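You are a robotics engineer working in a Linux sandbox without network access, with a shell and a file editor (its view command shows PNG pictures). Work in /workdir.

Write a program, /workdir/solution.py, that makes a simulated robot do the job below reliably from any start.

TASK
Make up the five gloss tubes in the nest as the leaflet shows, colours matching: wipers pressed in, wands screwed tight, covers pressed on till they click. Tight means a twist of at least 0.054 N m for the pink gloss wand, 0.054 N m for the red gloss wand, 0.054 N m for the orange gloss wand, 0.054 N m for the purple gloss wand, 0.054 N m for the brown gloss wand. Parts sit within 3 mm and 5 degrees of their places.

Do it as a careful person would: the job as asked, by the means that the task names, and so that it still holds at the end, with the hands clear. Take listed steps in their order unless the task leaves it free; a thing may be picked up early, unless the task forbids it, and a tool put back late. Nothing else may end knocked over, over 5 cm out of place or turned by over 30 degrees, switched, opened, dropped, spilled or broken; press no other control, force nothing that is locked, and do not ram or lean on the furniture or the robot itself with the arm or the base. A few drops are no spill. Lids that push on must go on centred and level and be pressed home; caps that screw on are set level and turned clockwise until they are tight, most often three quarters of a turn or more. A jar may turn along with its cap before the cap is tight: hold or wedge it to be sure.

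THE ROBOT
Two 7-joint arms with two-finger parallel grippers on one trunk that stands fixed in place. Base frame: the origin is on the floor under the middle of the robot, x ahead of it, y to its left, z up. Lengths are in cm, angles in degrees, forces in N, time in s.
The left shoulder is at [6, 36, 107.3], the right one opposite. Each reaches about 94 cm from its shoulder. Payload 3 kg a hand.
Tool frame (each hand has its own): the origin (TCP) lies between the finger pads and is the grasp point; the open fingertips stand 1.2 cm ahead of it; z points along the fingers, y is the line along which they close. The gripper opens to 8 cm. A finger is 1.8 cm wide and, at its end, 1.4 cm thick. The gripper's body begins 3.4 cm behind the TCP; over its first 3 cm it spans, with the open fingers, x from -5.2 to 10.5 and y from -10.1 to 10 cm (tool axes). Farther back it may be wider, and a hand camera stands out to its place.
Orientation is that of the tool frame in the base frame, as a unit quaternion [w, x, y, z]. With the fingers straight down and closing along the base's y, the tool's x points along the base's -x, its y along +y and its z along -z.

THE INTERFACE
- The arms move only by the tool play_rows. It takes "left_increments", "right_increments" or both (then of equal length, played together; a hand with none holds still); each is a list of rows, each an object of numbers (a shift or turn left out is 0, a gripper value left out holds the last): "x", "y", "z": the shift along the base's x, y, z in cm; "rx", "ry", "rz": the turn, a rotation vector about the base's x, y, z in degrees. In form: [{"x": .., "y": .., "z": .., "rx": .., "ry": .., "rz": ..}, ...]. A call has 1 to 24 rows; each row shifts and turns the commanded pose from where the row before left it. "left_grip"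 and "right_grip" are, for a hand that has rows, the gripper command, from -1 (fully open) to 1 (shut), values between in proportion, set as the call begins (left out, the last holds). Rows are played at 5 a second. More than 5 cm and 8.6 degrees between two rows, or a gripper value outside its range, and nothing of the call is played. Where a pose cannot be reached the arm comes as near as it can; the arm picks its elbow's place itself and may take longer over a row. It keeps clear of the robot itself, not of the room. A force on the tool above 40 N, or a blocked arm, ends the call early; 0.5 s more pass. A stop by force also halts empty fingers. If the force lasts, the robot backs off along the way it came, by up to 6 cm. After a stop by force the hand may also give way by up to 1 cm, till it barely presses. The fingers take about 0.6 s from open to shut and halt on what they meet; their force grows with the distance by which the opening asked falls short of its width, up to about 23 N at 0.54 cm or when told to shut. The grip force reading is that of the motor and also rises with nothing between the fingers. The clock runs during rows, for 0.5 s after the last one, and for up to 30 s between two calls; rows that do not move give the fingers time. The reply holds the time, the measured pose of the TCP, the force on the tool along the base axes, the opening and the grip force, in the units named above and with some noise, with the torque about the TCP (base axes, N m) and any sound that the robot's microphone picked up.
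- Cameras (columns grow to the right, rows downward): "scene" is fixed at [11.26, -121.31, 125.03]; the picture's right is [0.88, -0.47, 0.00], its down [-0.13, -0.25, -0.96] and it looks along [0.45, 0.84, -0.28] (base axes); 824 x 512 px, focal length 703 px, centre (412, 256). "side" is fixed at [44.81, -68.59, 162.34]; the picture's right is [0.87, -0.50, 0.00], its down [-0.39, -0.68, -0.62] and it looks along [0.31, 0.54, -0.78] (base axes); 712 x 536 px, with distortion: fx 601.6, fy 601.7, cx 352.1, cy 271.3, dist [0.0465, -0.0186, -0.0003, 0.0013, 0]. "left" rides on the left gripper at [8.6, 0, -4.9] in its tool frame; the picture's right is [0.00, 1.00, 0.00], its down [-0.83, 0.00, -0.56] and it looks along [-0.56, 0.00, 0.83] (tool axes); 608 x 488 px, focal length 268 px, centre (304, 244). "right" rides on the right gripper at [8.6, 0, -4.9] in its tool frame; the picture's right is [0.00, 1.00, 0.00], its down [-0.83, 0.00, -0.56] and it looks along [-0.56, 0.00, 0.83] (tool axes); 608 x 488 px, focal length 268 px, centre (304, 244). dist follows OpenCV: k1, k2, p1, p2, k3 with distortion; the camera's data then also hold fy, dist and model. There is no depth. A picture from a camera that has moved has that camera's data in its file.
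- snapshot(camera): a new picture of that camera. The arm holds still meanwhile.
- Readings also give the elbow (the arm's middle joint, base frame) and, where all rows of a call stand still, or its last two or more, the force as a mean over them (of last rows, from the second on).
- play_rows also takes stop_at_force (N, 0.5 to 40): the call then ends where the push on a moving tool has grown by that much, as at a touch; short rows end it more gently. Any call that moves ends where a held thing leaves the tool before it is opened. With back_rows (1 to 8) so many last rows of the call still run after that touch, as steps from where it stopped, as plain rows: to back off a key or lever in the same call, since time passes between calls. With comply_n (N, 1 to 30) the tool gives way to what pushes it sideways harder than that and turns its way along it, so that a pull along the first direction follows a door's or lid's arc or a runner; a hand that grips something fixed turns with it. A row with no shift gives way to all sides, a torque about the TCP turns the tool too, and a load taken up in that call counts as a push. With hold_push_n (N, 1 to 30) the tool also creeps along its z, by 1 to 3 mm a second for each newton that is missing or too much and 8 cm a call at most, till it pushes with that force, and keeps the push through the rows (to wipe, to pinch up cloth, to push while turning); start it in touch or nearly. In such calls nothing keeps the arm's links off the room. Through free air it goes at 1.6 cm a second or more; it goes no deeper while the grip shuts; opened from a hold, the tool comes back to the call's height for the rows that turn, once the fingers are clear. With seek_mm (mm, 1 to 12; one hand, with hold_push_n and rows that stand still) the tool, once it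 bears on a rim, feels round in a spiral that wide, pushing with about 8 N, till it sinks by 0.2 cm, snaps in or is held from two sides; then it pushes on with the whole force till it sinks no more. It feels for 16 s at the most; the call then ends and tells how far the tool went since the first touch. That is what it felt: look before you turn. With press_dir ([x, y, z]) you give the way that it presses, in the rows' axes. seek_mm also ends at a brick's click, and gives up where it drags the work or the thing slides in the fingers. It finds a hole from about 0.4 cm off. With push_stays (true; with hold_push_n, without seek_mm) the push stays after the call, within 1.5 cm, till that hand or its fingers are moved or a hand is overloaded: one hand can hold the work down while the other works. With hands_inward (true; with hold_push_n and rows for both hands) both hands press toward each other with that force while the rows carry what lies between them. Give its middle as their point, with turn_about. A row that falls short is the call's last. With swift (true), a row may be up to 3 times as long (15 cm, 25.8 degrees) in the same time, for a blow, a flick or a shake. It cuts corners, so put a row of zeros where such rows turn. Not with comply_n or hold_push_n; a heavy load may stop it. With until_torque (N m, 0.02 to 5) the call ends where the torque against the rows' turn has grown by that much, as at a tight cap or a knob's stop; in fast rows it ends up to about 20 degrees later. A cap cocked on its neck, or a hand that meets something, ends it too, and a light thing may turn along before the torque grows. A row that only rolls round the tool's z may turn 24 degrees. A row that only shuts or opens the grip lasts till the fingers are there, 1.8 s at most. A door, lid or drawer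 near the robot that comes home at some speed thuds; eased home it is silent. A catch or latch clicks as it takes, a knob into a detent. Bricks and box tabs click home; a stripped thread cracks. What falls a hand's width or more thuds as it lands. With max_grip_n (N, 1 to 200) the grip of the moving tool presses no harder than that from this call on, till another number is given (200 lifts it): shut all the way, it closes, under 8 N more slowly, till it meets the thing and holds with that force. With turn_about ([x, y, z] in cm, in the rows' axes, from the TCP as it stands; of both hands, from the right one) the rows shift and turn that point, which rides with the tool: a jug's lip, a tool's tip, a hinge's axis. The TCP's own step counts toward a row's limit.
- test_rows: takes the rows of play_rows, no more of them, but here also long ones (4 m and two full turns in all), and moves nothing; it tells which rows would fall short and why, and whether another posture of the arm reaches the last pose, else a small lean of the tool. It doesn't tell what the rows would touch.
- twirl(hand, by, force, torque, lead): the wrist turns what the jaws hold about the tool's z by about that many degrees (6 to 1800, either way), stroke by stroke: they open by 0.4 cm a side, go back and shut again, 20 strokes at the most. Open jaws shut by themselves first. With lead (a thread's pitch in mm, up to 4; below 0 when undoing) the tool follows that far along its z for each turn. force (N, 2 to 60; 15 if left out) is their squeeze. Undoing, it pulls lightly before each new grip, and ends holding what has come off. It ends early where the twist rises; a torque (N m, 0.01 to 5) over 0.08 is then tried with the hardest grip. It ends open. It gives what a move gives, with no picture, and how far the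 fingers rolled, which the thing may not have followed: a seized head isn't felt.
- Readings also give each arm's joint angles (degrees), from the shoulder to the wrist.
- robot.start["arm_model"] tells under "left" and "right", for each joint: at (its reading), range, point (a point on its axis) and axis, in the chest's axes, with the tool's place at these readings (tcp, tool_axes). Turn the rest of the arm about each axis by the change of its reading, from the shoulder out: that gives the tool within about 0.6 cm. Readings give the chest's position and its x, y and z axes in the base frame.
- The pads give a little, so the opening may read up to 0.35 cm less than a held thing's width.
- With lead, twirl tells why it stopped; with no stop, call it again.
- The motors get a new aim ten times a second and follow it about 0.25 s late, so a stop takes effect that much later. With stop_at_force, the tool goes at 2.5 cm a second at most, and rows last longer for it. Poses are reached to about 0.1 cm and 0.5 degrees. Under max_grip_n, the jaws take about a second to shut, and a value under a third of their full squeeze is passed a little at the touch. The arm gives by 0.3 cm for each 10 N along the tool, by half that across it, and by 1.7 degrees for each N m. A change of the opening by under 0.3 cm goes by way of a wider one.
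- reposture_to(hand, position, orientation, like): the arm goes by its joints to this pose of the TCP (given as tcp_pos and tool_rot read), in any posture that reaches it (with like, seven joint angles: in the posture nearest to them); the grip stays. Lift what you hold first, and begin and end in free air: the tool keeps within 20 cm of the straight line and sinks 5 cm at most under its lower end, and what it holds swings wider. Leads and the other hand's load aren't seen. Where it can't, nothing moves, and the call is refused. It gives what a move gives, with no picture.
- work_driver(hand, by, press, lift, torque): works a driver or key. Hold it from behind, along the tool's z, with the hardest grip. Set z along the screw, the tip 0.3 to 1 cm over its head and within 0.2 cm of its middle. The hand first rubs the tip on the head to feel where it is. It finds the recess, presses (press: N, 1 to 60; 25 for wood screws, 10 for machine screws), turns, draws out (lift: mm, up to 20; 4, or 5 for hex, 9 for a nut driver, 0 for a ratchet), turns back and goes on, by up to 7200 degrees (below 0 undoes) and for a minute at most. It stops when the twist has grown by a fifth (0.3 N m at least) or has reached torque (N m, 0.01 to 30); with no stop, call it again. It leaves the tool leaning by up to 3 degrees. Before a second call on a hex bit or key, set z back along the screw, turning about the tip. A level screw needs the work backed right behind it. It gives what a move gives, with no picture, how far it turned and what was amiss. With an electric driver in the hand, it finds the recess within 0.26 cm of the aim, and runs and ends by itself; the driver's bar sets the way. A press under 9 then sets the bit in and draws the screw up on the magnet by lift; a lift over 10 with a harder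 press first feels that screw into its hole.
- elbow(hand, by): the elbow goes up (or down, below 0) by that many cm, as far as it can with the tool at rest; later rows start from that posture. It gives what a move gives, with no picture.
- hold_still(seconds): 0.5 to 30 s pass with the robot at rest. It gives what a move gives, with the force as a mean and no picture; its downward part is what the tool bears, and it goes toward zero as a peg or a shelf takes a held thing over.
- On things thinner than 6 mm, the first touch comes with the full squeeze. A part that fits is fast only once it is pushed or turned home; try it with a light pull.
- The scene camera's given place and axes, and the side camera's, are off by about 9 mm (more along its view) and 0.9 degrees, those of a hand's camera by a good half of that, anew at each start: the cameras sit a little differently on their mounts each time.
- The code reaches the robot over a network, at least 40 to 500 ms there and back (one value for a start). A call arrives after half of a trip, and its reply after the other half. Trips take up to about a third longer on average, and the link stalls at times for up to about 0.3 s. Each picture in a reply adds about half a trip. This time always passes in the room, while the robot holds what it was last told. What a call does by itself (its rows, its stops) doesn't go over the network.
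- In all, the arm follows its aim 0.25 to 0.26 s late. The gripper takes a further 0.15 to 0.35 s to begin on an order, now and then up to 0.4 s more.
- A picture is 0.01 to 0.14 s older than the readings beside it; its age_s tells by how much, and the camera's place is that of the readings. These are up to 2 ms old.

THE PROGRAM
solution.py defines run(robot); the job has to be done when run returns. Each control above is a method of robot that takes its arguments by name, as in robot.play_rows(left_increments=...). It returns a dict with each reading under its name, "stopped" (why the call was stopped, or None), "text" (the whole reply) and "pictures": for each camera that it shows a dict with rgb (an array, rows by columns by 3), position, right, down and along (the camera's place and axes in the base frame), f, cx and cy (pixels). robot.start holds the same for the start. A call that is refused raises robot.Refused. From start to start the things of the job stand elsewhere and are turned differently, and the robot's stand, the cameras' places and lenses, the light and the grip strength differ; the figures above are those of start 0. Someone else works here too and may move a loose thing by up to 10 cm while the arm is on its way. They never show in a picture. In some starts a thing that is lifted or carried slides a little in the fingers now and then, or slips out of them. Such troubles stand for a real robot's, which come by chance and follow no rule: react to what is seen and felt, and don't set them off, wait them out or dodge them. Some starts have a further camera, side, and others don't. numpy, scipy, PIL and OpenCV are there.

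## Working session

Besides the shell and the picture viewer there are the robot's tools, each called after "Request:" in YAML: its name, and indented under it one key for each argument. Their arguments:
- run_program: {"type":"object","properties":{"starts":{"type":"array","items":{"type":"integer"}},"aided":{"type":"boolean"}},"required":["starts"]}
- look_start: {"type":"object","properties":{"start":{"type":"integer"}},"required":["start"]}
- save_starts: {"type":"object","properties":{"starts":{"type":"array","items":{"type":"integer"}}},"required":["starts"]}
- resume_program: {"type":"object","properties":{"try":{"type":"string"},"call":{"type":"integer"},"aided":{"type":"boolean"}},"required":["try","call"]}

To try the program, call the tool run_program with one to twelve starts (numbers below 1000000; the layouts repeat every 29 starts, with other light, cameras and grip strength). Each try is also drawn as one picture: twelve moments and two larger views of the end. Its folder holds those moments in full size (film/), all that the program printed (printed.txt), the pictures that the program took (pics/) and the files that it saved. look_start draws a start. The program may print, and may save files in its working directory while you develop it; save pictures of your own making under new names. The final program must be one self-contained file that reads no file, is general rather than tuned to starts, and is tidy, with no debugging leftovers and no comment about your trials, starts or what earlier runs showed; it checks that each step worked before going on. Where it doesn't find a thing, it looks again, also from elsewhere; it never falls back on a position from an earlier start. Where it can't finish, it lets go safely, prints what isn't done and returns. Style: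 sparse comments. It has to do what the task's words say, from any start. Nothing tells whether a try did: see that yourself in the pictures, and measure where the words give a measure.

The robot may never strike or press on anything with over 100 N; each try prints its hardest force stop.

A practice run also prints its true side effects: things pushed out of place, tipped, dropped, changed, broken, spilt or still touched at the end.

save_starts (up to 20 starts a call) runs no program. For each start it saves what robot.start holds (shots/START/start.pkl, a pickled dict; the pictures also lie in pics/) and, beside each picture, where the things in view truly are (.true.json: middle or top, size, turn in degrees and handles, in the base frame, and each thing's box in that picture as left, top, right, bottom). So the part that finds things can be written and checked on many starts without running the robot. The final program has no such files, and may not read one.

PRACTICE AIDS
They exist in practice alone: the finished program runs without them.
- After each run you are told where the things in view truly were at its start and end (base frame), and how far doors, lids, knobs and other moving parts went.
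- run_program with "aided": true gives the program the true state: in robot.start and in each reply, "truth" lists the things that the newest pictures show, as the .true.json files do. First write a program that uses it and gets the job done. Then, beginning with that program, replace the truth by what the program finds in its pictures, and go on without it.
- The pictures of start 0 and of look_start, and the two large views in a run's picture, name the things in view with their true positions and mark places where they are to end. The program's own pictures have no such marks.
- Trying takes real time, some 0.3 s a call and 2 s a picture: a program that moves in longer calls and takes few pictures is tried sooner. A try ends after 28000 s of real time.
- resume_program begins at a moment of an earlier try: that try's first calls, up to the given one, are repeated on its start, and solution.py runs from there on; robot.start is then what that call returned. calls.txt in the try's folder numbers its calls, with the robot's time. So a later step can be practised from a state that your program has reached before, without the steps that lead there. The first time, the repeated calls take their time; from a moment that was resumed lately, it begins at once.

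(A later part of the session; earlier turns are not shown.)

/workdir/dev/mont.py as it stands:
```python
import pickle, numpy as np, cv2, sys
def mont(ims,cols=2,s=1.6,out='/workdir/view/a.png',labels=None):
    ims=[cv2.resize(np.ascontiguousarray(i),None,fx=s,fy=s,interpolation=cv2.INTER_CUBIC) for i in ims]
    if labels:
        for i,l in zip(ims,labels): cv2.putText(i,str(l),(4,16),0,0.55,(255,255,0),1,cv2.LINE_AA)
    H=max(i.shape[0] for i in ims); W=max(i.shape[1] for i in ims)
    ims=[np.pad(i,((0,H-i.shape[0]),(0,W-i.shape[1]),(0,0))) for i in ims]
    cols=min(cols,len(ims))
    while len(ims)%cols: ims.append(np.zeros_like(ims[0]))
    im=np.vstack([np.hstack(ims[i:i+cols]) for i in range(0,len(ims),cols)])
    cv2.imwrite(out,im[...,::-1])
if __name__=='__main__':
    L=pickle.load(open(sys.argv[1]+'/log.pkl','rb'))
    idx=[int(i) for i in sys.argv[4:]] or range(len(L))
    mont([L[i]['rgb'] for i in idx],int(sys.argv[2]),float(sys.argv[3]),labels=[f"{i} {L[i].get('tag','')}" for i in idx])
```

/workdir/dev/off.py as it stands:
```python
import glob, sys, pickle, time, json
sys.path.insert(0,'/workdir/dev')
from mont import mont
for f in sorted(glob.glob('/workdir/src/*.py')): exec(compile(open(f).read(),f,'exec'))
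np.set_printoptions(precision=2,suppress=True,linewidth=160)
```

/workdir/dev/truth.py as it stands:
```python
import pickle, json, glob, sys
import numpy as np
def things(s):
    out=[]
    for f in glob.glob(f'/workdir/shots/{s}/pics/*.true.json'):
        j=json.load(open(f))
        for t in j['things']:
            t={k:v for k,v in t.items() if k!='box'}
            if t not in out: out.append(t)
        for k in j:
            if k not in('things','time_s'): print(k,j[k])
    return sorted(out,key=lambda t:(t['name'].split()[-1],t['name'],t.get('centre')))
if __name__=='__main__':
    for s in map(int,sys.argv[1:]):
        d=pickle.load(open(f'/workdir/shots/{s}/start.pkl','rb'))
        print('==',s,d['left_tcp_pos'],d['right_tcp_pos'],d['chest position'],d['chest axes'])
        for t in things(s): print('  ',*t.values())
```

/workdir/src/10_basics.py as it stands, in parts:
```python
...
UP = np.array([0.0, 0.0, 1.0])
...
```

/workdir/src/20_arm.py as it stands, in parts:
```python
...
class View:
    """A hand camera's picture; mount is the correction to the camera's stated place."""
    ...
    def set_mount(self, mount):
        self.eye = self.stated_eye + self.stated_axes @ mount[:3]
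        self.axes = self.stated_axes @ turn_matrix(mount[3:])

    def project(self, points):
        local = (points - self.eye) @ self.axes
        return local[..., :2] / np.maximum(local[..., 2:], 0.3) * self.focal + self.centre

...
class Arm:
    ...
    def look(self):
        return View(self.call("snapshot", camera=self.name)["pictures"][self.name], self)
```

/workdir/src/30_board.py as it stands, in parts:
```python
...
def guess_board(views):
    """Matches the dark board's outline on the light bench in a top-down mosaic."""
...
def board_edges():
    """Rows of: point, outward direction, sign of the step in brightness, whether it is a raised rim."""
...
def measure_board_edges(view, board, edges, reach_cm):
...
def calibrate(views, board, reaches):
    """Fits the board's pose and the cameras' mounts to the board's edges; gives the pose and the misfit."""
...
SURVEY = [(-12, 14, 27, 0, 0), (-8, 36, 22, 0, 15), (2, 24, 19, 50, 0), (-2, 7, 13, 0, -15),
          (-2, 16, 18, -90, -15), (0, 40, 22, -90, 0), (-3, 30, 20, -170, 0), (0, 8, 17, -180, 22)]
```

View /workdir/view/b.png

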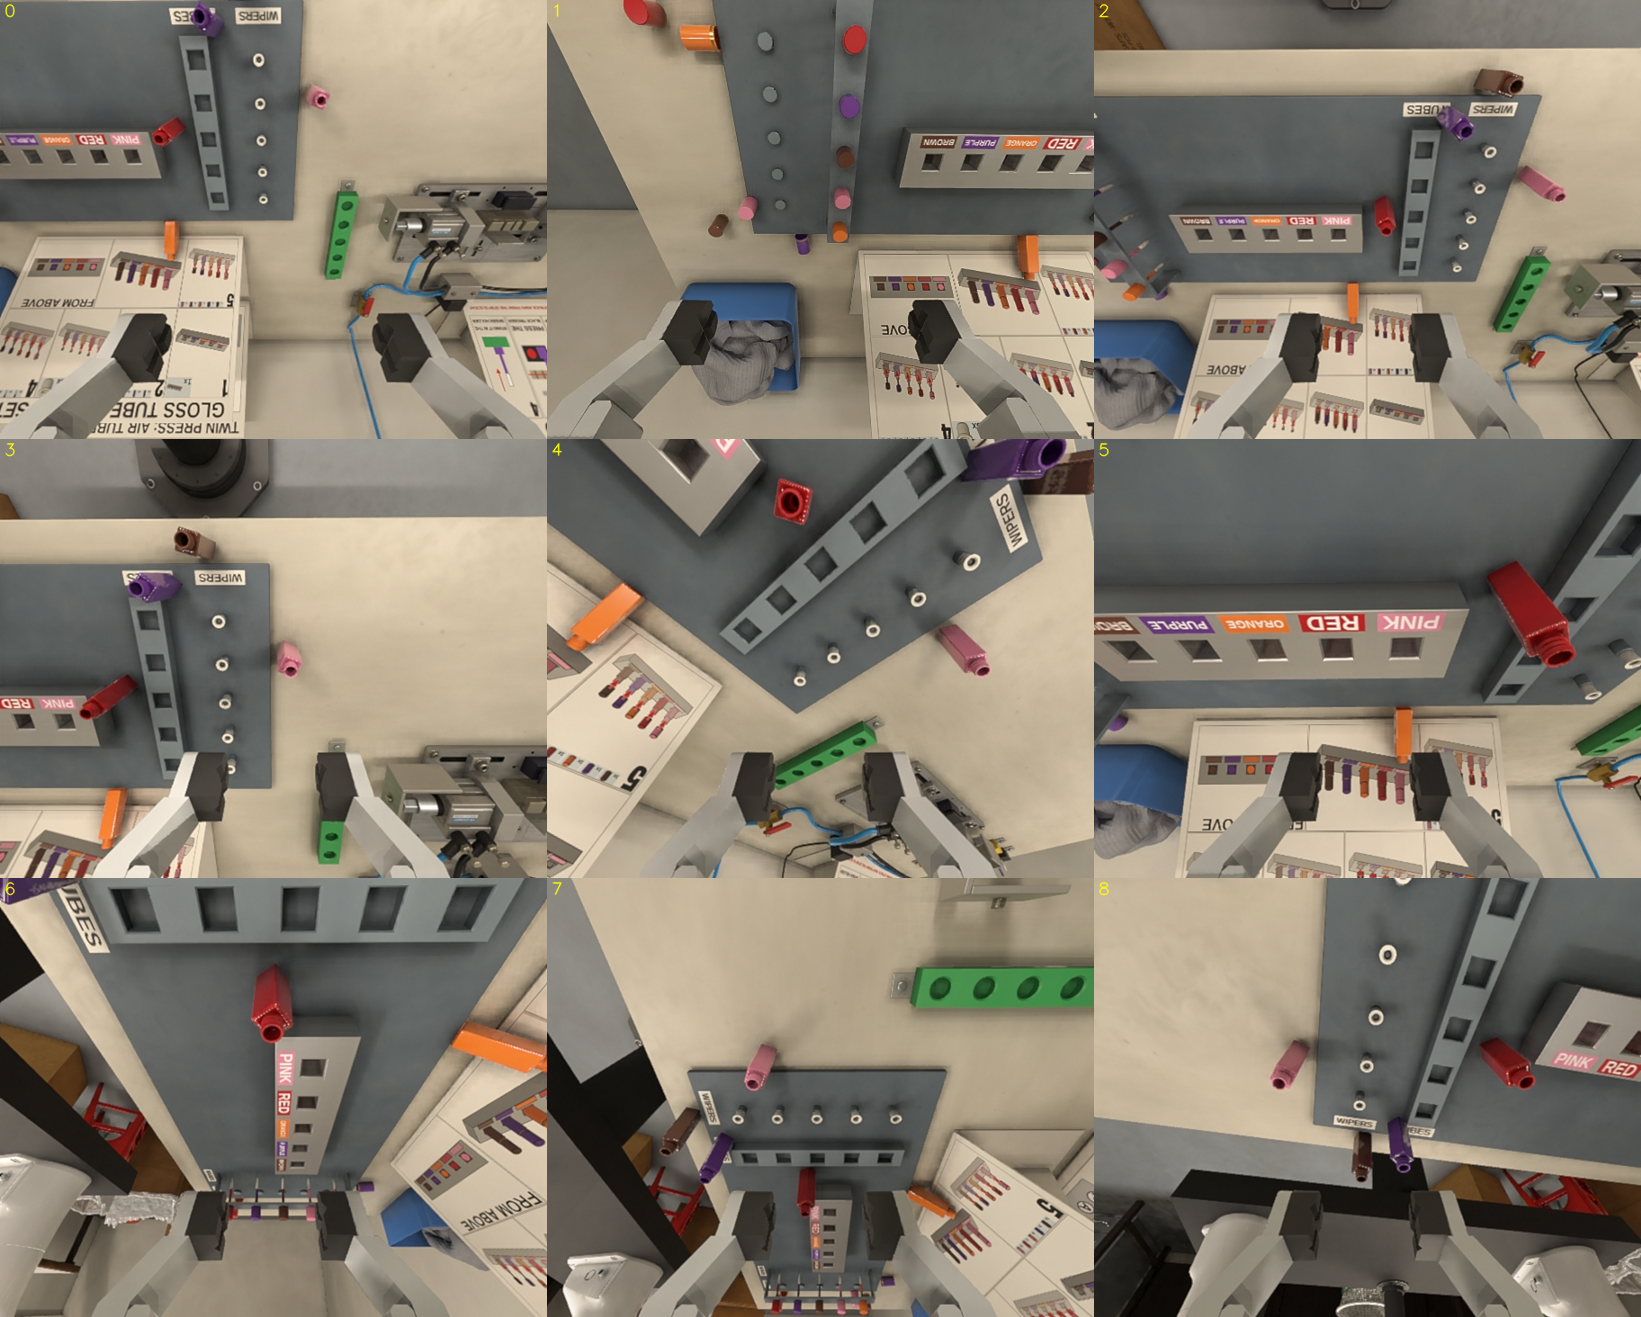

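View /workdir/view/a.png

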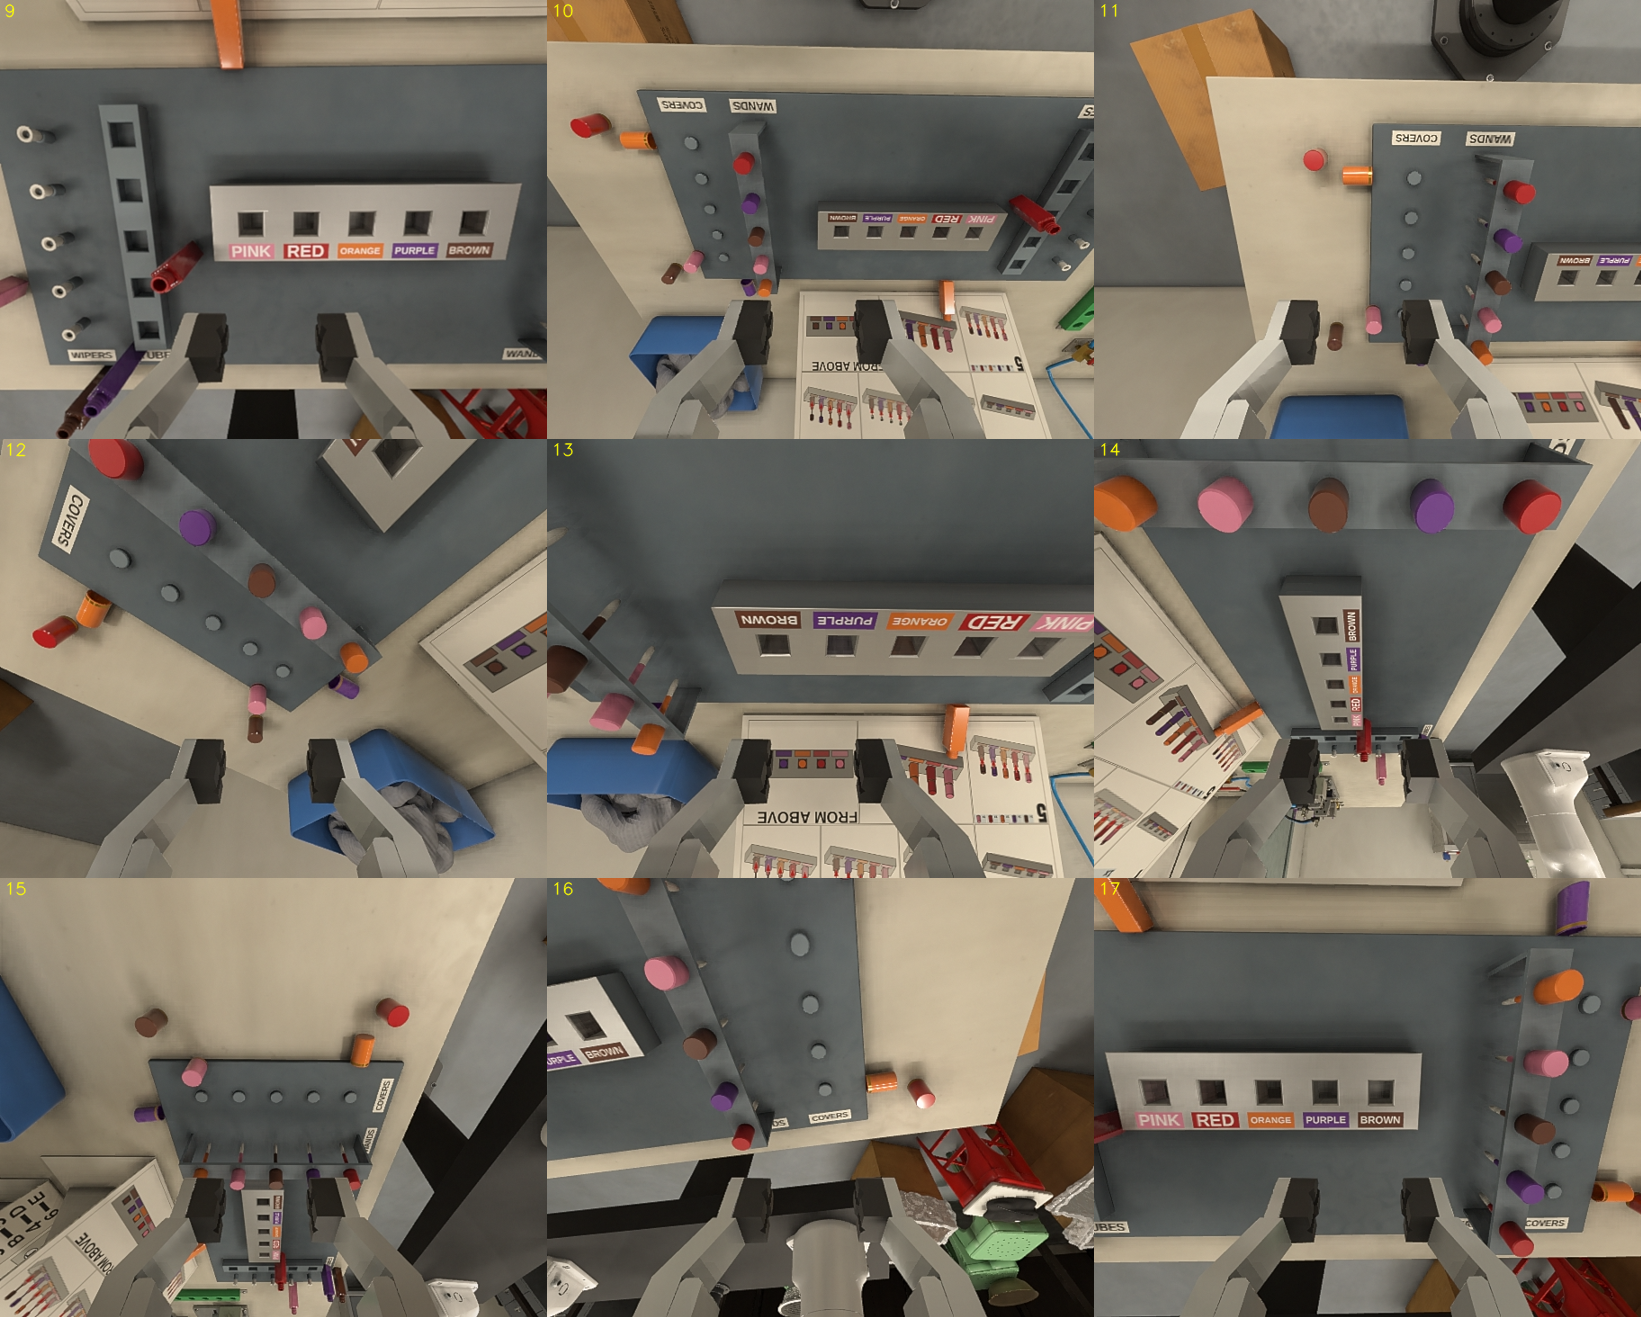

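```bash
cd /workdir && cat >> dev/off.py <<'E'

from truth import things
def load(path):
    L=pickle.load(open(path+'/log.pkl','rb'))
    readings=dict(L[0]['readings'])
    arms={n:Arm(None,n,readings) for n in('left','right')}
    views=[]
    for p in L:
        readings.update(p['readings']); v=View(p,arms[p['cam']]); v.rgb=p['rgb']; v.tag=p.get('tag',''); views.append(v)
    return L,arms,views
def true_things(L):
    out={}
    for p in L:
        for t in p['readings'].get('truth') or []:
            out[(t['name'],tuple(t['centre']) if t['name']=='wiper' else 0)]=t
    return list(out.values())
def true_board(T):
    r=[t for t in T if t['name']=='red gloss wand'][0]['centre']
    return np.array([r[0]+10,r[1]+21.5,75.9])
SURVEYS=[0,1,6,9,10,13,15,18,20,21,25,26]
E
cat > dev/t_cal.py <<'E'
exec(open('/workdir/dev/off.py').read())
for s in SURVEYS:
    L,arms,views=load(f'/workdir/runs/011_start{s}')
    T=true_things(L); tb=true_board(T)
    t=time.time()
    b=guess_board(views[:2])
    b1,m1=calibrate(views[:2],b,[1.5,.8])
    b2,m2=calibrate(views,b1,[1.2,.6,.25,.12,.08])
    print(s,len(T),b.pos-tb,b1.pos-tb,(b2.pos-tb).round(3),round(b2.yaw,3),round(m2,3),arms['left'].mount,arms['right'].mount,round(time.time()-t,1))
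E
python3 dev/t_cal.py
```

```text
0 16 [0.  0.  0.1] [ 1.24 -0.15 -1.51] [ 0.84 -0.32 -0.26] -0.52 0.482 [ 2.17 -0.03 -0.67  0.07 -3.02 -0.02] [-0.66  0.33 -1.1   0.74  0.47  0.28] 0.7
1 16 [ 0.  -0.5  0.1] [ 0.41 -0.31 -0.75] [ 0.01  0.04 -0.16] -0.007 0.208 [ 0.24  0.47 -0.65  1.14  0.26 -0.06] [-0.07 -0.06  0.01 -0.08 -0.64 -0.18] 0.6
6 16 [-0.5  0.5  0.1] [ 0.39 -0.04  0.95] [-0.   -0.02 -0.1 ] 0.035 0.213 [-0.03 -0.    0.39 -0.41 -0.28  0.32] [ 0.01 -0.07 -0.84 -0.37  0.57  0.05] 0.7
9 16 [1.5 0.5 0.1] [3.18 1.41 1.85] [3.09 1.23 1.4 ] -0.829 0.423 [ 0.8  -0.12  1.14  0.32 -0.26 -1.06] [-0.53 -0.77  0.85 -1.56 -0.35  0.65] 0.7
10 16 [-0.5  0.5  0.1] [-0.58  0.31  0.22] [ 0.01  0.01 -0.14] 0.013 0.274 [ 0.08  0.27 -0.07  0.24 -0.3   0.17] [-0.13  0.15  0.48  0.82 -0.13  0.07] 0.6
13 16 [0.  0.5 0.1] [-0.09  0.03 -0.13] [ 0.02 -0.03 -0.23] 0.047 0.261 [-0.19 -0.05 -0.33  0.39 -0.16  0.36] [-0.37  0.1   0.59  0.19 -0.19 -0.15] 0.6
15 16 [-0.5  0.   0.1] [-0.43 -0.31 -0.48] [ 0.04  0.03 -0.12] 0.055 0.208 [ 0.05  0.31  0.11  0.02 -0.15 -0.13] [-0.36  0.3   1.05  0.25 -0.33 -0.03] 0.6
18 16 [0.5 0.  0.1] [ 0.02 -0.2   0.49] [-0.01  0.06 -0.12] 0.061 0.207 [ 0.17 -0.29  0.49  0.19 -0.28  0.16] [ 0.15 -0.02 -0.02 -0.31  0.9  -0.34] 0.6
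20 16 [-1.   0.   0.1] [-0.78  0.33  0.73] [ 0.02  0.03 -0.15] 0.054 0.228 [ 0.44  0.05 -0.16  0.03  0.21  0.05] [-0.01  0.21 -0.64 -0.04  0.33  0.18] 0.6
21 16 [0.5 0.  0.1] [ 0.27  0.08 -0.2 ] [-0.03  0.03 -0.14] 0.023 0.231 [-0.04 -0.55 -0.25  0.15  0.33 -0.78] [-0.19 -0.   -0.1  -0.24 -0.21 -0.03] 0.6
25 16 [0.  0.5 0.1] [-0.06  0.4   0.51] [ 0.02  0.04 -0.14] 0.08 0.187 [-0.47 -0.22  0.82  0.56  0.08 -0.3 ] [-0.41  0.07 -0.35  0.07 -0.11 -0.6 ] 0.6
26 16 [-0.5  0.   0.1] [-0.3   0.01  0.14] [ 0.03 -0.01 -0.05] -0.053 0.268 [-0.2   0.26 -0.39 -0.01 -0.05  0.11] [ 0.18 -0.11  0.14 -0.07 -0.18  0.44] 0.7
```

```bash
cd /workdir && cat > dev/t_cal2.py <<'E'
exec(open('/workdir/dev/off.py').read())
E=board_edges()
allr=[]
for s in SURVEYS:
    L,arms,views=load(f'/workdir/runs/011_start{s}')
    T=true_things(L); tb=true_board(T)
    b=guess_board(views[:2])
    b2,m2=calibrate(views,b,[3,2,1.2,.6,.25,.12,.08])
    print(s,(b2.pos-tb).round(3),round(b2.yaw,3),round(m2,3),arms['left'].mount,arms['right'].mount)
    out=[]
    for v in views:
        P,px,n=measure_board_edges(v,b2,E,.2)
        if len(P)<10: out.append('-'); continue
        r=((v.project(b2.out(P))-px)*n).sum(1)
        out.append(f'{np.median(np.abs(r)):.2f}')
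    print('    ',' '.join(out), [round(p['age_s'],2) for p in L[2:10]])
    print('    ',[round(np.linalg.norm(v.tool.pos-b.out((x,y*v.arm.side,z))),2) for v,(x,y,z,_,_) in zip(views[2:],SURVEY*2)])
E
python3 dev/t_cal2.py | sed 's/np.float64//g'
```

```text
0 [ 0.05  0.08 -0.15] 0.074 0.22 [ 0.22 -0.34 -0.05  0.1   0.15 -0.5 ] [-0.78 -0.32 -0.21 -0.22  0.59 -0.03]
     0.59 0.61 0.22 0.47 0.17 0.22 0.30 0.23 0.18 0.14 0.20 0.44 0.20 0.21 0.21 0.09 0.21 0.20 [0.07, 0.07, 0.07, 0.07, 0.09, 0.07, 0.08, 0.07]
     [(0.17), (0.2), (0.08), (0.1), (0.1), (0.13), (0.1), (0.17), (0.29), (0.25), (0.2), (0.07), (0.04), (0.16), (0.17), (0.15)]
1 [ 0.01  0.04 -0.16] -0.007 0.208 [ 0.24  0.47 -0.65  1.14  0.26 -0.06] [-0.07 -0.06  0.01 -0.08 -0.64 -0.18]
     0.20 0.35 0.23 0.45 0.34 0.13 0.16 0.12 0.16 0.20 0.27 0.36 0.19 0.13 0.18 0.18 0.20 0.25 [0.01, 0.04, 0.04, 0.02, 0.05, 0.02, 0.05, 0.04]
     [(0.13), (0.31), (0.05), (0.49), (0.42), (0.28), (0.27), (0.27), (0.4), (0.18), (0.32), (0.24), (0.04), (0.06), (0.17), (0.09)]
6 [-0.   -0.02 -0.1 ] 0.034 0.212 [-0.03 -0.    0.39 -0.41 -0.28  0.32] [ 0.01 -0.07 -0.84 -0.37  0.57  0.05]
     0.24 0.18 0.25 0.55 0.24 0.24 0.23 0.13 0.21 0.18 0.32 0.51 0.12 0.06 0.19 0.23 0.29 0.22 [0.02, 0.04, 0.02, 0.03, 0.04, 0.02, 0.04, 0.02]
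     [(0.33), (0.51), (0.25), (0.2), (0.16), (0.19), (0.39), (0.54), (0.33), (0.25), (0.17), (0.38), (0.31), (0.29), (0.15), (0.19)]
9 [ 0.02  0.03 -0.14] -0.03 0.216 [-0.21  0.1  -0.52  0.24 -0.12  0.08] [ 0.17  0.1  -0.9  -0.65 -0.18 -0.17]
     0.27 0.17 0.20 0.44 0.30 0.19 0.17 0.13 0.23 0.24 0.25 0.28 0.14 0.25 0.19 0.16 0.34 0.19 [0.03, 0.03, 0.04, 0.03, 0.02, 0.03, 0.04, 0.04]
     [(0.37), (0.4), (0.21), (0.15), (0.2), (0.47), (0.57), (0.27), (0.39), (0.3), (0.28), (0.19), (0.32), (0.28), (0.13), (0.09)]
10 [ 0.01  0.01 -0.14] 0.013 0.274 [ 0.08  0.27 -0.07  0.24 -0.3   0.17] [-0.13  0.15  0.48  0.82 -0.13  0.07]
     0.59 0.29 0.34 0.50 0.33 0.19 0.27 0.32 0.26 0.27 0.47 0.40 0.21 0.18 0.33 0.17 0.20 0.18 [0.03, 0.03, 0.04, 0.05, 0.04, 0.04, 0.05, 0.02]
     [(0.06), (0.16), (0.18), (0.08), (0.04), (0.14), (0.12), (0.13), (0.18), (0.22), (0.04), (0.13), (0.08), (0.13), (0.17), (0.13)]
13 [ 0.02 -0.03 -0.23] 0.047 0.262 [-0.19 -0.05 -0.33  0.39 -0.16  0.36] [-0.37  0.1   0.59  0.19 -0.19 -0.15]
     0.44 0.25 0.29 0.36 0.25 0.21 0.25 0.16 0.36 0.22 0.26 0.42 0.52 0.24 0.23 0.19 0.38 0.18 [0.13, 0.11, 0.12, 0.11, 0.1, 0.12, 0.12, 0.1]
     [(0.3), (0.39), (0.22), (0.04), (0.17), (0.25), (0.15), (0.15), (0.36), (0.24), (0.29), (0.18), (0.16), (0.31), (0.17), (0.22)]
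15 [ 0.04  0.03 -0.12] 0.055 0.207 [ 0.05  0.31  0.11  0.02 -0.15 -0.13] [-0.36  0.3   1.05  0.25 -0.33 -0.03]
     0.28 0.22 0.13 0.36 0.48 0.24 0.22 0.11 0.19 0.17 0.29 0.45 0.24 0.15 0.14 0.12 0.13 0.21 [0.02, 0.03, 0.05, 0.03, 0.05, 0.05, 0.04, 0.05]
     [(0.07), (0.09), (0.04), (0.17), (0.12), (0.29), (0.23), (0.25), (0.15), (0.31), (0.14), (0.2), (0.09), (0.23), (0.36), (0.27)]
18 [-0.01  0.06 -0.12] 0.061 0.207 [ 0.17 -0.29  0.49  0.18 -0.28  0.16] [ 0.15 -0.02 -0.02 -0.31  0.9  -0.34]
     0.23 0.15 0.13 0.45 0.23 0.15 0.13 0.30 0.28 0.23 0.30 0.43 0.24 0.17 0.18 0.15 0.17 0.20 [0.04, 0.03, 0.05, 0.04, 0.02, 0.05, 0.03, 0.02]
     [(0.42), (0.6), (0.47), (0.27), (0.34), (0.42), (0.24), (0.38), (0.48), (0.55), (0.19), (0.13), (0.16), (0.53), (0.37), (0.58)]
20 [ 0.02  0.03 -0.15] 0.054 0.228 [ 0.44  0.05 -0.16  0.02  0.21  0.05] [-0.01  0.21 -0.64 -0.04  0.33  0.18]
     0.27 0.21 0.28 0.39 0.34 0.19 0.29 0.20 0.20 0.20 0.33 0.42 0.19 0.16 0.14 0.17 0.19 0.18 [0.07, 0.09, 0.09, 0.06, 0.09, 0.08, 0.07, 0.07]
     [(0.12), (0.31), (0.21), (0.22), (0.34), (0.35), (0.28), (0.16), (0.04), (0.21), (0.32), (0.19), (0.27), (0.16), (0.2), (0.22)]
21 [-0.03  0.03 -0.14] 0.024 0.23 [-0.04 -0.54 -0.25  0.15  0.33 -0.78] [-0.19 -0.   -0.1  -0.24 -0.21 -0.03]
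     0.28 0.23 0.31 0.51 0.31 0.19 0.17 0.14 0.53 0.26 0.18 0.42 0.20 0.25 0.14 0.15 0.37 0.20 [0.11, 0.11, 0.14, 0.14, 0.11, 0.12, 0.12, 0.13]
     [(0.19), (0.41), (0.28), (0.45), (0.32), (0.28), (0.37), (0.41), (0.23), (0.28), (0.41), (0.15), (0.11), (0.32), (0.17), (0.22)]
25 [ 0.02  0.04 -0.14] 0.08 0.187 [-0.47 -0.22  0.82  0.56  0.08 -0.3 ] [-0.41  0.07 -0.35  0.07 -0.11 -0.6 ]
     0.21 0.26 0.21 0.56 0.18 0.14 0.26 0.29 0.15 0.17 0.23 0.35 0.15 0.17 0.16 0.12 0.12 0.14 [0.03, 0.04, 0.03, 0.03, 0.04, 0.04, 0.04, 0.02]
     [(0.17), (0.33), (0.27), (0.01), (0.23), (0.18), (0.07), (0.19), (0.07), (0.27), (0.29), (0.24), (0.17), (0.15), (0.22), (0.2)]
26 [ 0.03 -0.01 -0.05] -0.054 0.269 [-0.2   0.26 -0.39 -0.01 -0.05  0.11] [ 0.18 -0.11  0.14 -0.07 -0.18  0.44]
     0.27 0.17 0.28 0.48 0.17 0.20 0.53 0.23 0.21 0.38 0.36 0.42 0.22 0.24 0.17 0.29 0.20 0.28 [0.12, 0.09, 0.09, 0.1, 0.11, 0.11, 0.11, 0.1]
     [(0.19), (0.2), (0.1), (0.08), (0.1), (0.16), (0.22), (0.16), (0.13), (0.09), (0.17), (0.06), (0.09), (0.24), (0.25), (0.09)]
```

```bash
cd /workdir && cat > dev/t_cal3.py <<'E'
exec(open('/workdir/dev/off.py').read())
import scipy.sparse as sp, scipy.sparse.linalg as sl
E=board_edges()
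keys=[]; ids=[]
for r in E:
    ax=0 if r[3] else 1
    grp='B' if r[7] and r[2]==0 else 'N' if r[7] else f'NL{round(r[1]/5)}' if r[2]>0 else f'BL{min((29.5,21.5,-21.5,-30),key=lambda y:abs(y-r[1]))}'
    k=(grp,ax,round(r[ax],2))
    if k not in keys: keys.append(k)
    ids.append(keys.index(k))
ids=np.array(ids); look={tuple(r[:3]):i for i,r in enumerate(E)}
zg=['B','N','NL','BL']
rows=[];rhs=[];meta=[]
nk=len(keys)+4
NV=18
ncol=nk+len(SURVEYS)*(16+6*NV)
A=[];
for si,s in enumerate(SURVEYS):
    L,arms,views=load(f'/workdir/runs/011_start{s}')
    T=true_things(L); tb=true_board(T)
    b2,m2=calibrate(views,guess_board(views[:2]),[3,2,1.2,.6,.25,.12,.08])
    base=nk+si*(16+6*NV)
    for vi,v in enumerate(views):
        P,px,n=measure_board_edges(v,b2,E,.2)
        if len(P)<10: continue
        I=np.array([look[tuple(p)] for p in P])
        W=P+tb
        f=lambda W:((v.project(W)-px)*n).sum(1)
        r=f(W); J=np.stack([(f(W+1e-3*e)-r)/1e-3 for e in np.eye(3)],1)
        M=np.zeros((len(P),ncol))
        M[np.arange(len(P)),ids[I]]=(J*np.abs(E[I,3:6])).sum(1)
        M[np.arange(len(P)),[len(keys)+zg.index(keys[k][0].rstrip('-.0123456789')) for k in ids[I]]]=J[:,2]
        M[:,base:base+3]=J; M[:,base+3]=(J*np.cross(UP,P)).sum(1)*np.pi/180
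        for k in range(6):
            m=v.arm.mount.copy(); m[k]+=1e-3; v.set_mount(m); d=(f(W)-r)/1e-3; v.set_mount(v.arm.mount)
            M[:,base+4+6*(v.arm.name=='right')+k]=d; M[:,base+16+6*vi+k]=d
        A.append(sp.csr_matrix(M)); rhs.append(-r)
A=sp.vstack(A); rhs=np.concatenate(rhs)
pri=np.r_[np.full(len(keys),.3),[.02,.1,.1,.05],np.tile(np.r_[[.03]*4,[.5]*12,np.tile([.02]*3+[.03]*3,NV)],len(SURVEYS))]
w=np.ones(len(rhs))
for it in range(8):
    Aw=sp.diags(w)@A
    H=(A.T@Aw).toarray()/.25+np.diag(1/pri**2); x=np.linalg.solve(H,Aw.T@rhs/.25)
    r=A@x-rhs; w=1/(1+(r/.3)**2)
print('median',np.median(np.abs(r)))
for k,d in zip(keys,x): print(k,round(d,3),round(k[2]+d,2),end=' | ')
print(); print(zg,x[len(keys):nk].round(3))
X=x[nk:].reshape(len(SURVEYS),-1); print(X[:,:4].round(3)); print(X[:,16:].reshape(len(SURVEYS),NV,6).mean(0).round(3)); print(X[:,16:].reshape(-1,6).std(0).round(3))
E
python3 dev/t_cal3.py | sed 's/np.float64//g'
```

```text
median 0.10719205996135789
('B', 0, (-16.0)) -0.001 -16.0 | ('B', 0, (16.0)) -0.005 16.0 | ('B', 1, (-35.0)) 0.031 -34.97 | ('B', 1, (35.0)) 0.029 35.03 | ('N', 0, (-1.5)) -0.002 -1.5 | ('N', 0, (5.5)) -0.038 5.46 | ('N', 1, (-13.5)) 0.057 -13.44 | ('N', 1, (13.5)) -0.003 13.5 | ('BL29.5', 0, (-15.37)) 0.103 -15.27 | ('BL29.5', 0, (-13.83)) 0.079 -13.75 | ('BL29.5', 1, (26.7)) 0.061 26.76 | ('BL29.5', 1, (32.3)) -0.017 32.28 | ('BL21.5', 0, (-15.37)) 0.096 -15.27 | ('BL21.5', 0, (-13.83)) 0.075 -13.76 | ('BL21.5', 1, (18.7)) 0.059 18.76 | ('BL21.5', 1, (24.3)) -0.02 24.28 | ('BL-21.5', 0, (-15.37)) 0.1 -15.27 | ('BL-21.5', 0, (-13.83)) 0.083 -13.75 | ('BL-21.5', 1, (-24.3)) 0.062 -24.24 | ('BL-21.5', 1, (-18.7)) -0.018 -18.72 | ('BL-30', 0, (-15.37)) 0.106 -15.26 | ('BL-30', 0, (-13.83)) 0.083 -13.75 | ('BL-30', 1,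 (-32.8)) 0.067 -32.73 | ('BL-30', 1, (-27.2)) -0.015 -27.21 | ('NL2', 0, (0.18)) 0.016 0.2 | ('NL2', 1, (7.9)) 0.029 7.93 | ('NL2', 1, (12.1)) 0.018 12.12 | ('NL1', 0, (0.18)) 0.027 0.21 | ('NL1', 1, (2.9)) 0.025 2.93 | ('NL1', 1, (7.1)) 0.012 7.11 | ('NL0', 0, (0.18)) -0.006 0.17 | ('NL0', 1, (-2.1)) 0.035 -2.07 | ('NL0', 1, (2.1)) 0.006 2.11 | ('NL-1', 0, (0.18)) 0.008 0.19 | ('NL-1', 1, (-7.1)) 0.023 -7.08 | ('NL-1', 1, (-2.9)) 0.021 -2.88 | ('NL-2', 0, (0.18)) 0.007 0.19 | ('NL-2', 1, (-12.1)) 0.025 -12.07 | ('NL-2', 1, (-7.9)) 0.026 -7.87 | 
['B', 'N', 'NL', 'BL'] [-0.1  -0.06 -0.05  0.06]
[[ 0.03  0.04 -0.04  0.06]
 [-0.01  0.01 -0.01  0.  ]
 [-0.   -0.03  0.    0.01]
 [ 0.01  0.   -0.03  0.  ]
 [-0.01 -0.02 -0.01  0.02]
 [-0.01 -0.02 -0.01  0.04]
 [ 0.01  0.01 -0.03  0.05]
 [-0.02  0.01  0.01  0.05]
 [-0.    0.01 -0.02  0.04]
 [-0.03 -0.02 -0.01  0.03]
 [ 0.01  0.01 -0.03  0.04]
 [ 0.02  0.   -0.04 -0.  ]]
[[-0.   -0.    0.    0.   -0.   -0.  ]
 [-0.   -0.    0.    0.   -0.   -0.  ]
 [ 0.    0.    0.   -0.    0.01  0.  ]
 [-0.    0.    0.   -0.   -0.    0.  ]
 [ 0.01  0.   -0.    0.    0.02 -0.01]
 [-0.   -0.01  0.01  0.02 -0.   -0.  ]
 [ 0.    0.   -0.   -0.01 -0.01  0.01]
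 [-0.    0.   -0.   -0.01 -0.01 -0.  ]
 [ 0.   -0.01 -0.    0.01  0.01  0.  ]
 [-0.01 -0.   -0.01  0.   -0.01 -0.01]
 [-0.01  0.   -0.   -0.   -0.01 -0.  ]
 [ 0.   -0.    0.   -0.    0.   -0.01]
 [-0.01 -0.   -0.01 -0.   -0.01 -0.01]
 [ 0.01 -0.    0.01  0.01  0.   -0.01]
 [ 0.    0.01 -0.   -0.01  0.   -0.  ]
 [-0.    0.    0.   -0.   -0.    0.  ]
 [ 0.01  0.    0.01 -0.01  0.01 -0.  ]
 [ 0.   -0.   -0.02  0.    0.01  0.02]]
[0.01 0.01 0.01 0.01 0.02 0.02]
```

```bash
cd /workdir && python3 - <<'E'
import pickle,sys
sys.path.insert(0,'dev')
from mont import mont
from truth import things
ims=[];lab=[]
for r in('005','006','007','010'):
    L=pickle.load(open(f'runs/{r}_start0/log.pkl','rb'))
    print(r,[(i,p['cam'][0],p['tag']) for i,p in enumerate(L)])
print(sorted({(s,tuple([t['centre'][0]+10,t['centre'][1]+21.5])) for s in range(29) for t in things(s) if t['name']=='red gloss wand'},key=lambda a:a[1]))
E
```

```text
005 [(0, 'l', 'pre'), (1, 'l', 'grip'), (2, 'l', 'lift'), (3, 'l', 'above'), (4, 'l', 'in'), (5, 'l', 'placed'), (6, 'l', 'wiper'), (7, 'l', 'wiper'), (8, 'l', 'wgrip'), (9, 'l', 'wlift'), (10, 'l', 'above')]
006 [(0, 'l', '4'), (1, 'l', '9'), (2, 'l', 'end'), (3, 'l', 'released'), (4, 'l', 'pressed'), (5, 'l', 'released'), (6, 'l', 'released')]
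007 [(0, 'r', 'wand'), (1, 'r', 'lift'), (2, 'r', 'above'), (3, 'r', 'in'), (4, 'r', 'set')]
010 [(0, 'r', 'wand'), (1, 'r', 'cov'), (2, 'r', 'cov'), (3, 'r', 'lift'), (4, 'r', 'above'), (5, 'r', 'pressed'), (6, 'r', 'open'), (7, 'r', 'up')]
[(5, (50.5, -16.0)), (7, (50.5, -16.0)), (13, (50.5, -6.0)), (6, (50.5, -6.0)), (28, (50.5, -6.0)), (9, (50.5, 4.0)), (26, (55.5, -16.0)), (17, (55.5, -11.0)), (25, (55.5, -11.0)), (18, (55.5, -11.0)), (19, (55.5, -1.0)), (12, (55.5, -1.0)), (16, (55.5, 4.0)), (8, (60.5, -16.0)), (3, (60.5, -6.0)), (24, (60.5, -6.0)), (4, (60.5, -6.0)), (1, (60.5, -6.0)), (22, (60.5, -1.0)), (27, (60.5, 4.0)), (10, (60.5, 4.0)), (21, (60.5, 4.0)), (20, (65.5, -16.0)), (15, (65.5, -11.0)), (23, (65.5, -1.0)), (14, (65.5, -1.0)), (0, (70.5, -11.0)), (11, (70.5, -1.0)), (2, (70.5, -1.0))]
```

```bash
cd /workdir && python3 - <<'E'
import pickle,sys
sys.path.insert(0,'dev')
from mont import mont
ims=[];lab=[]
for r,idx in(('005',(0,3,7,8,10)),('006',(3,6)),('007',(0,2)),('010',(2,4,7))):
    L=pickle.load(open(f'runs/{r}_start0/log.pkl','rb'))
    for i in idx:
        p=L[i]; ims.append(p['rgb'][130:440,170:440]); lab.append(f"{r} {i} {p['tag']} z{p['poses'][p['cam']][0][2]}")
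mont(ims,4,1.7,labels=lab)
E
```

```text
(no output)
```

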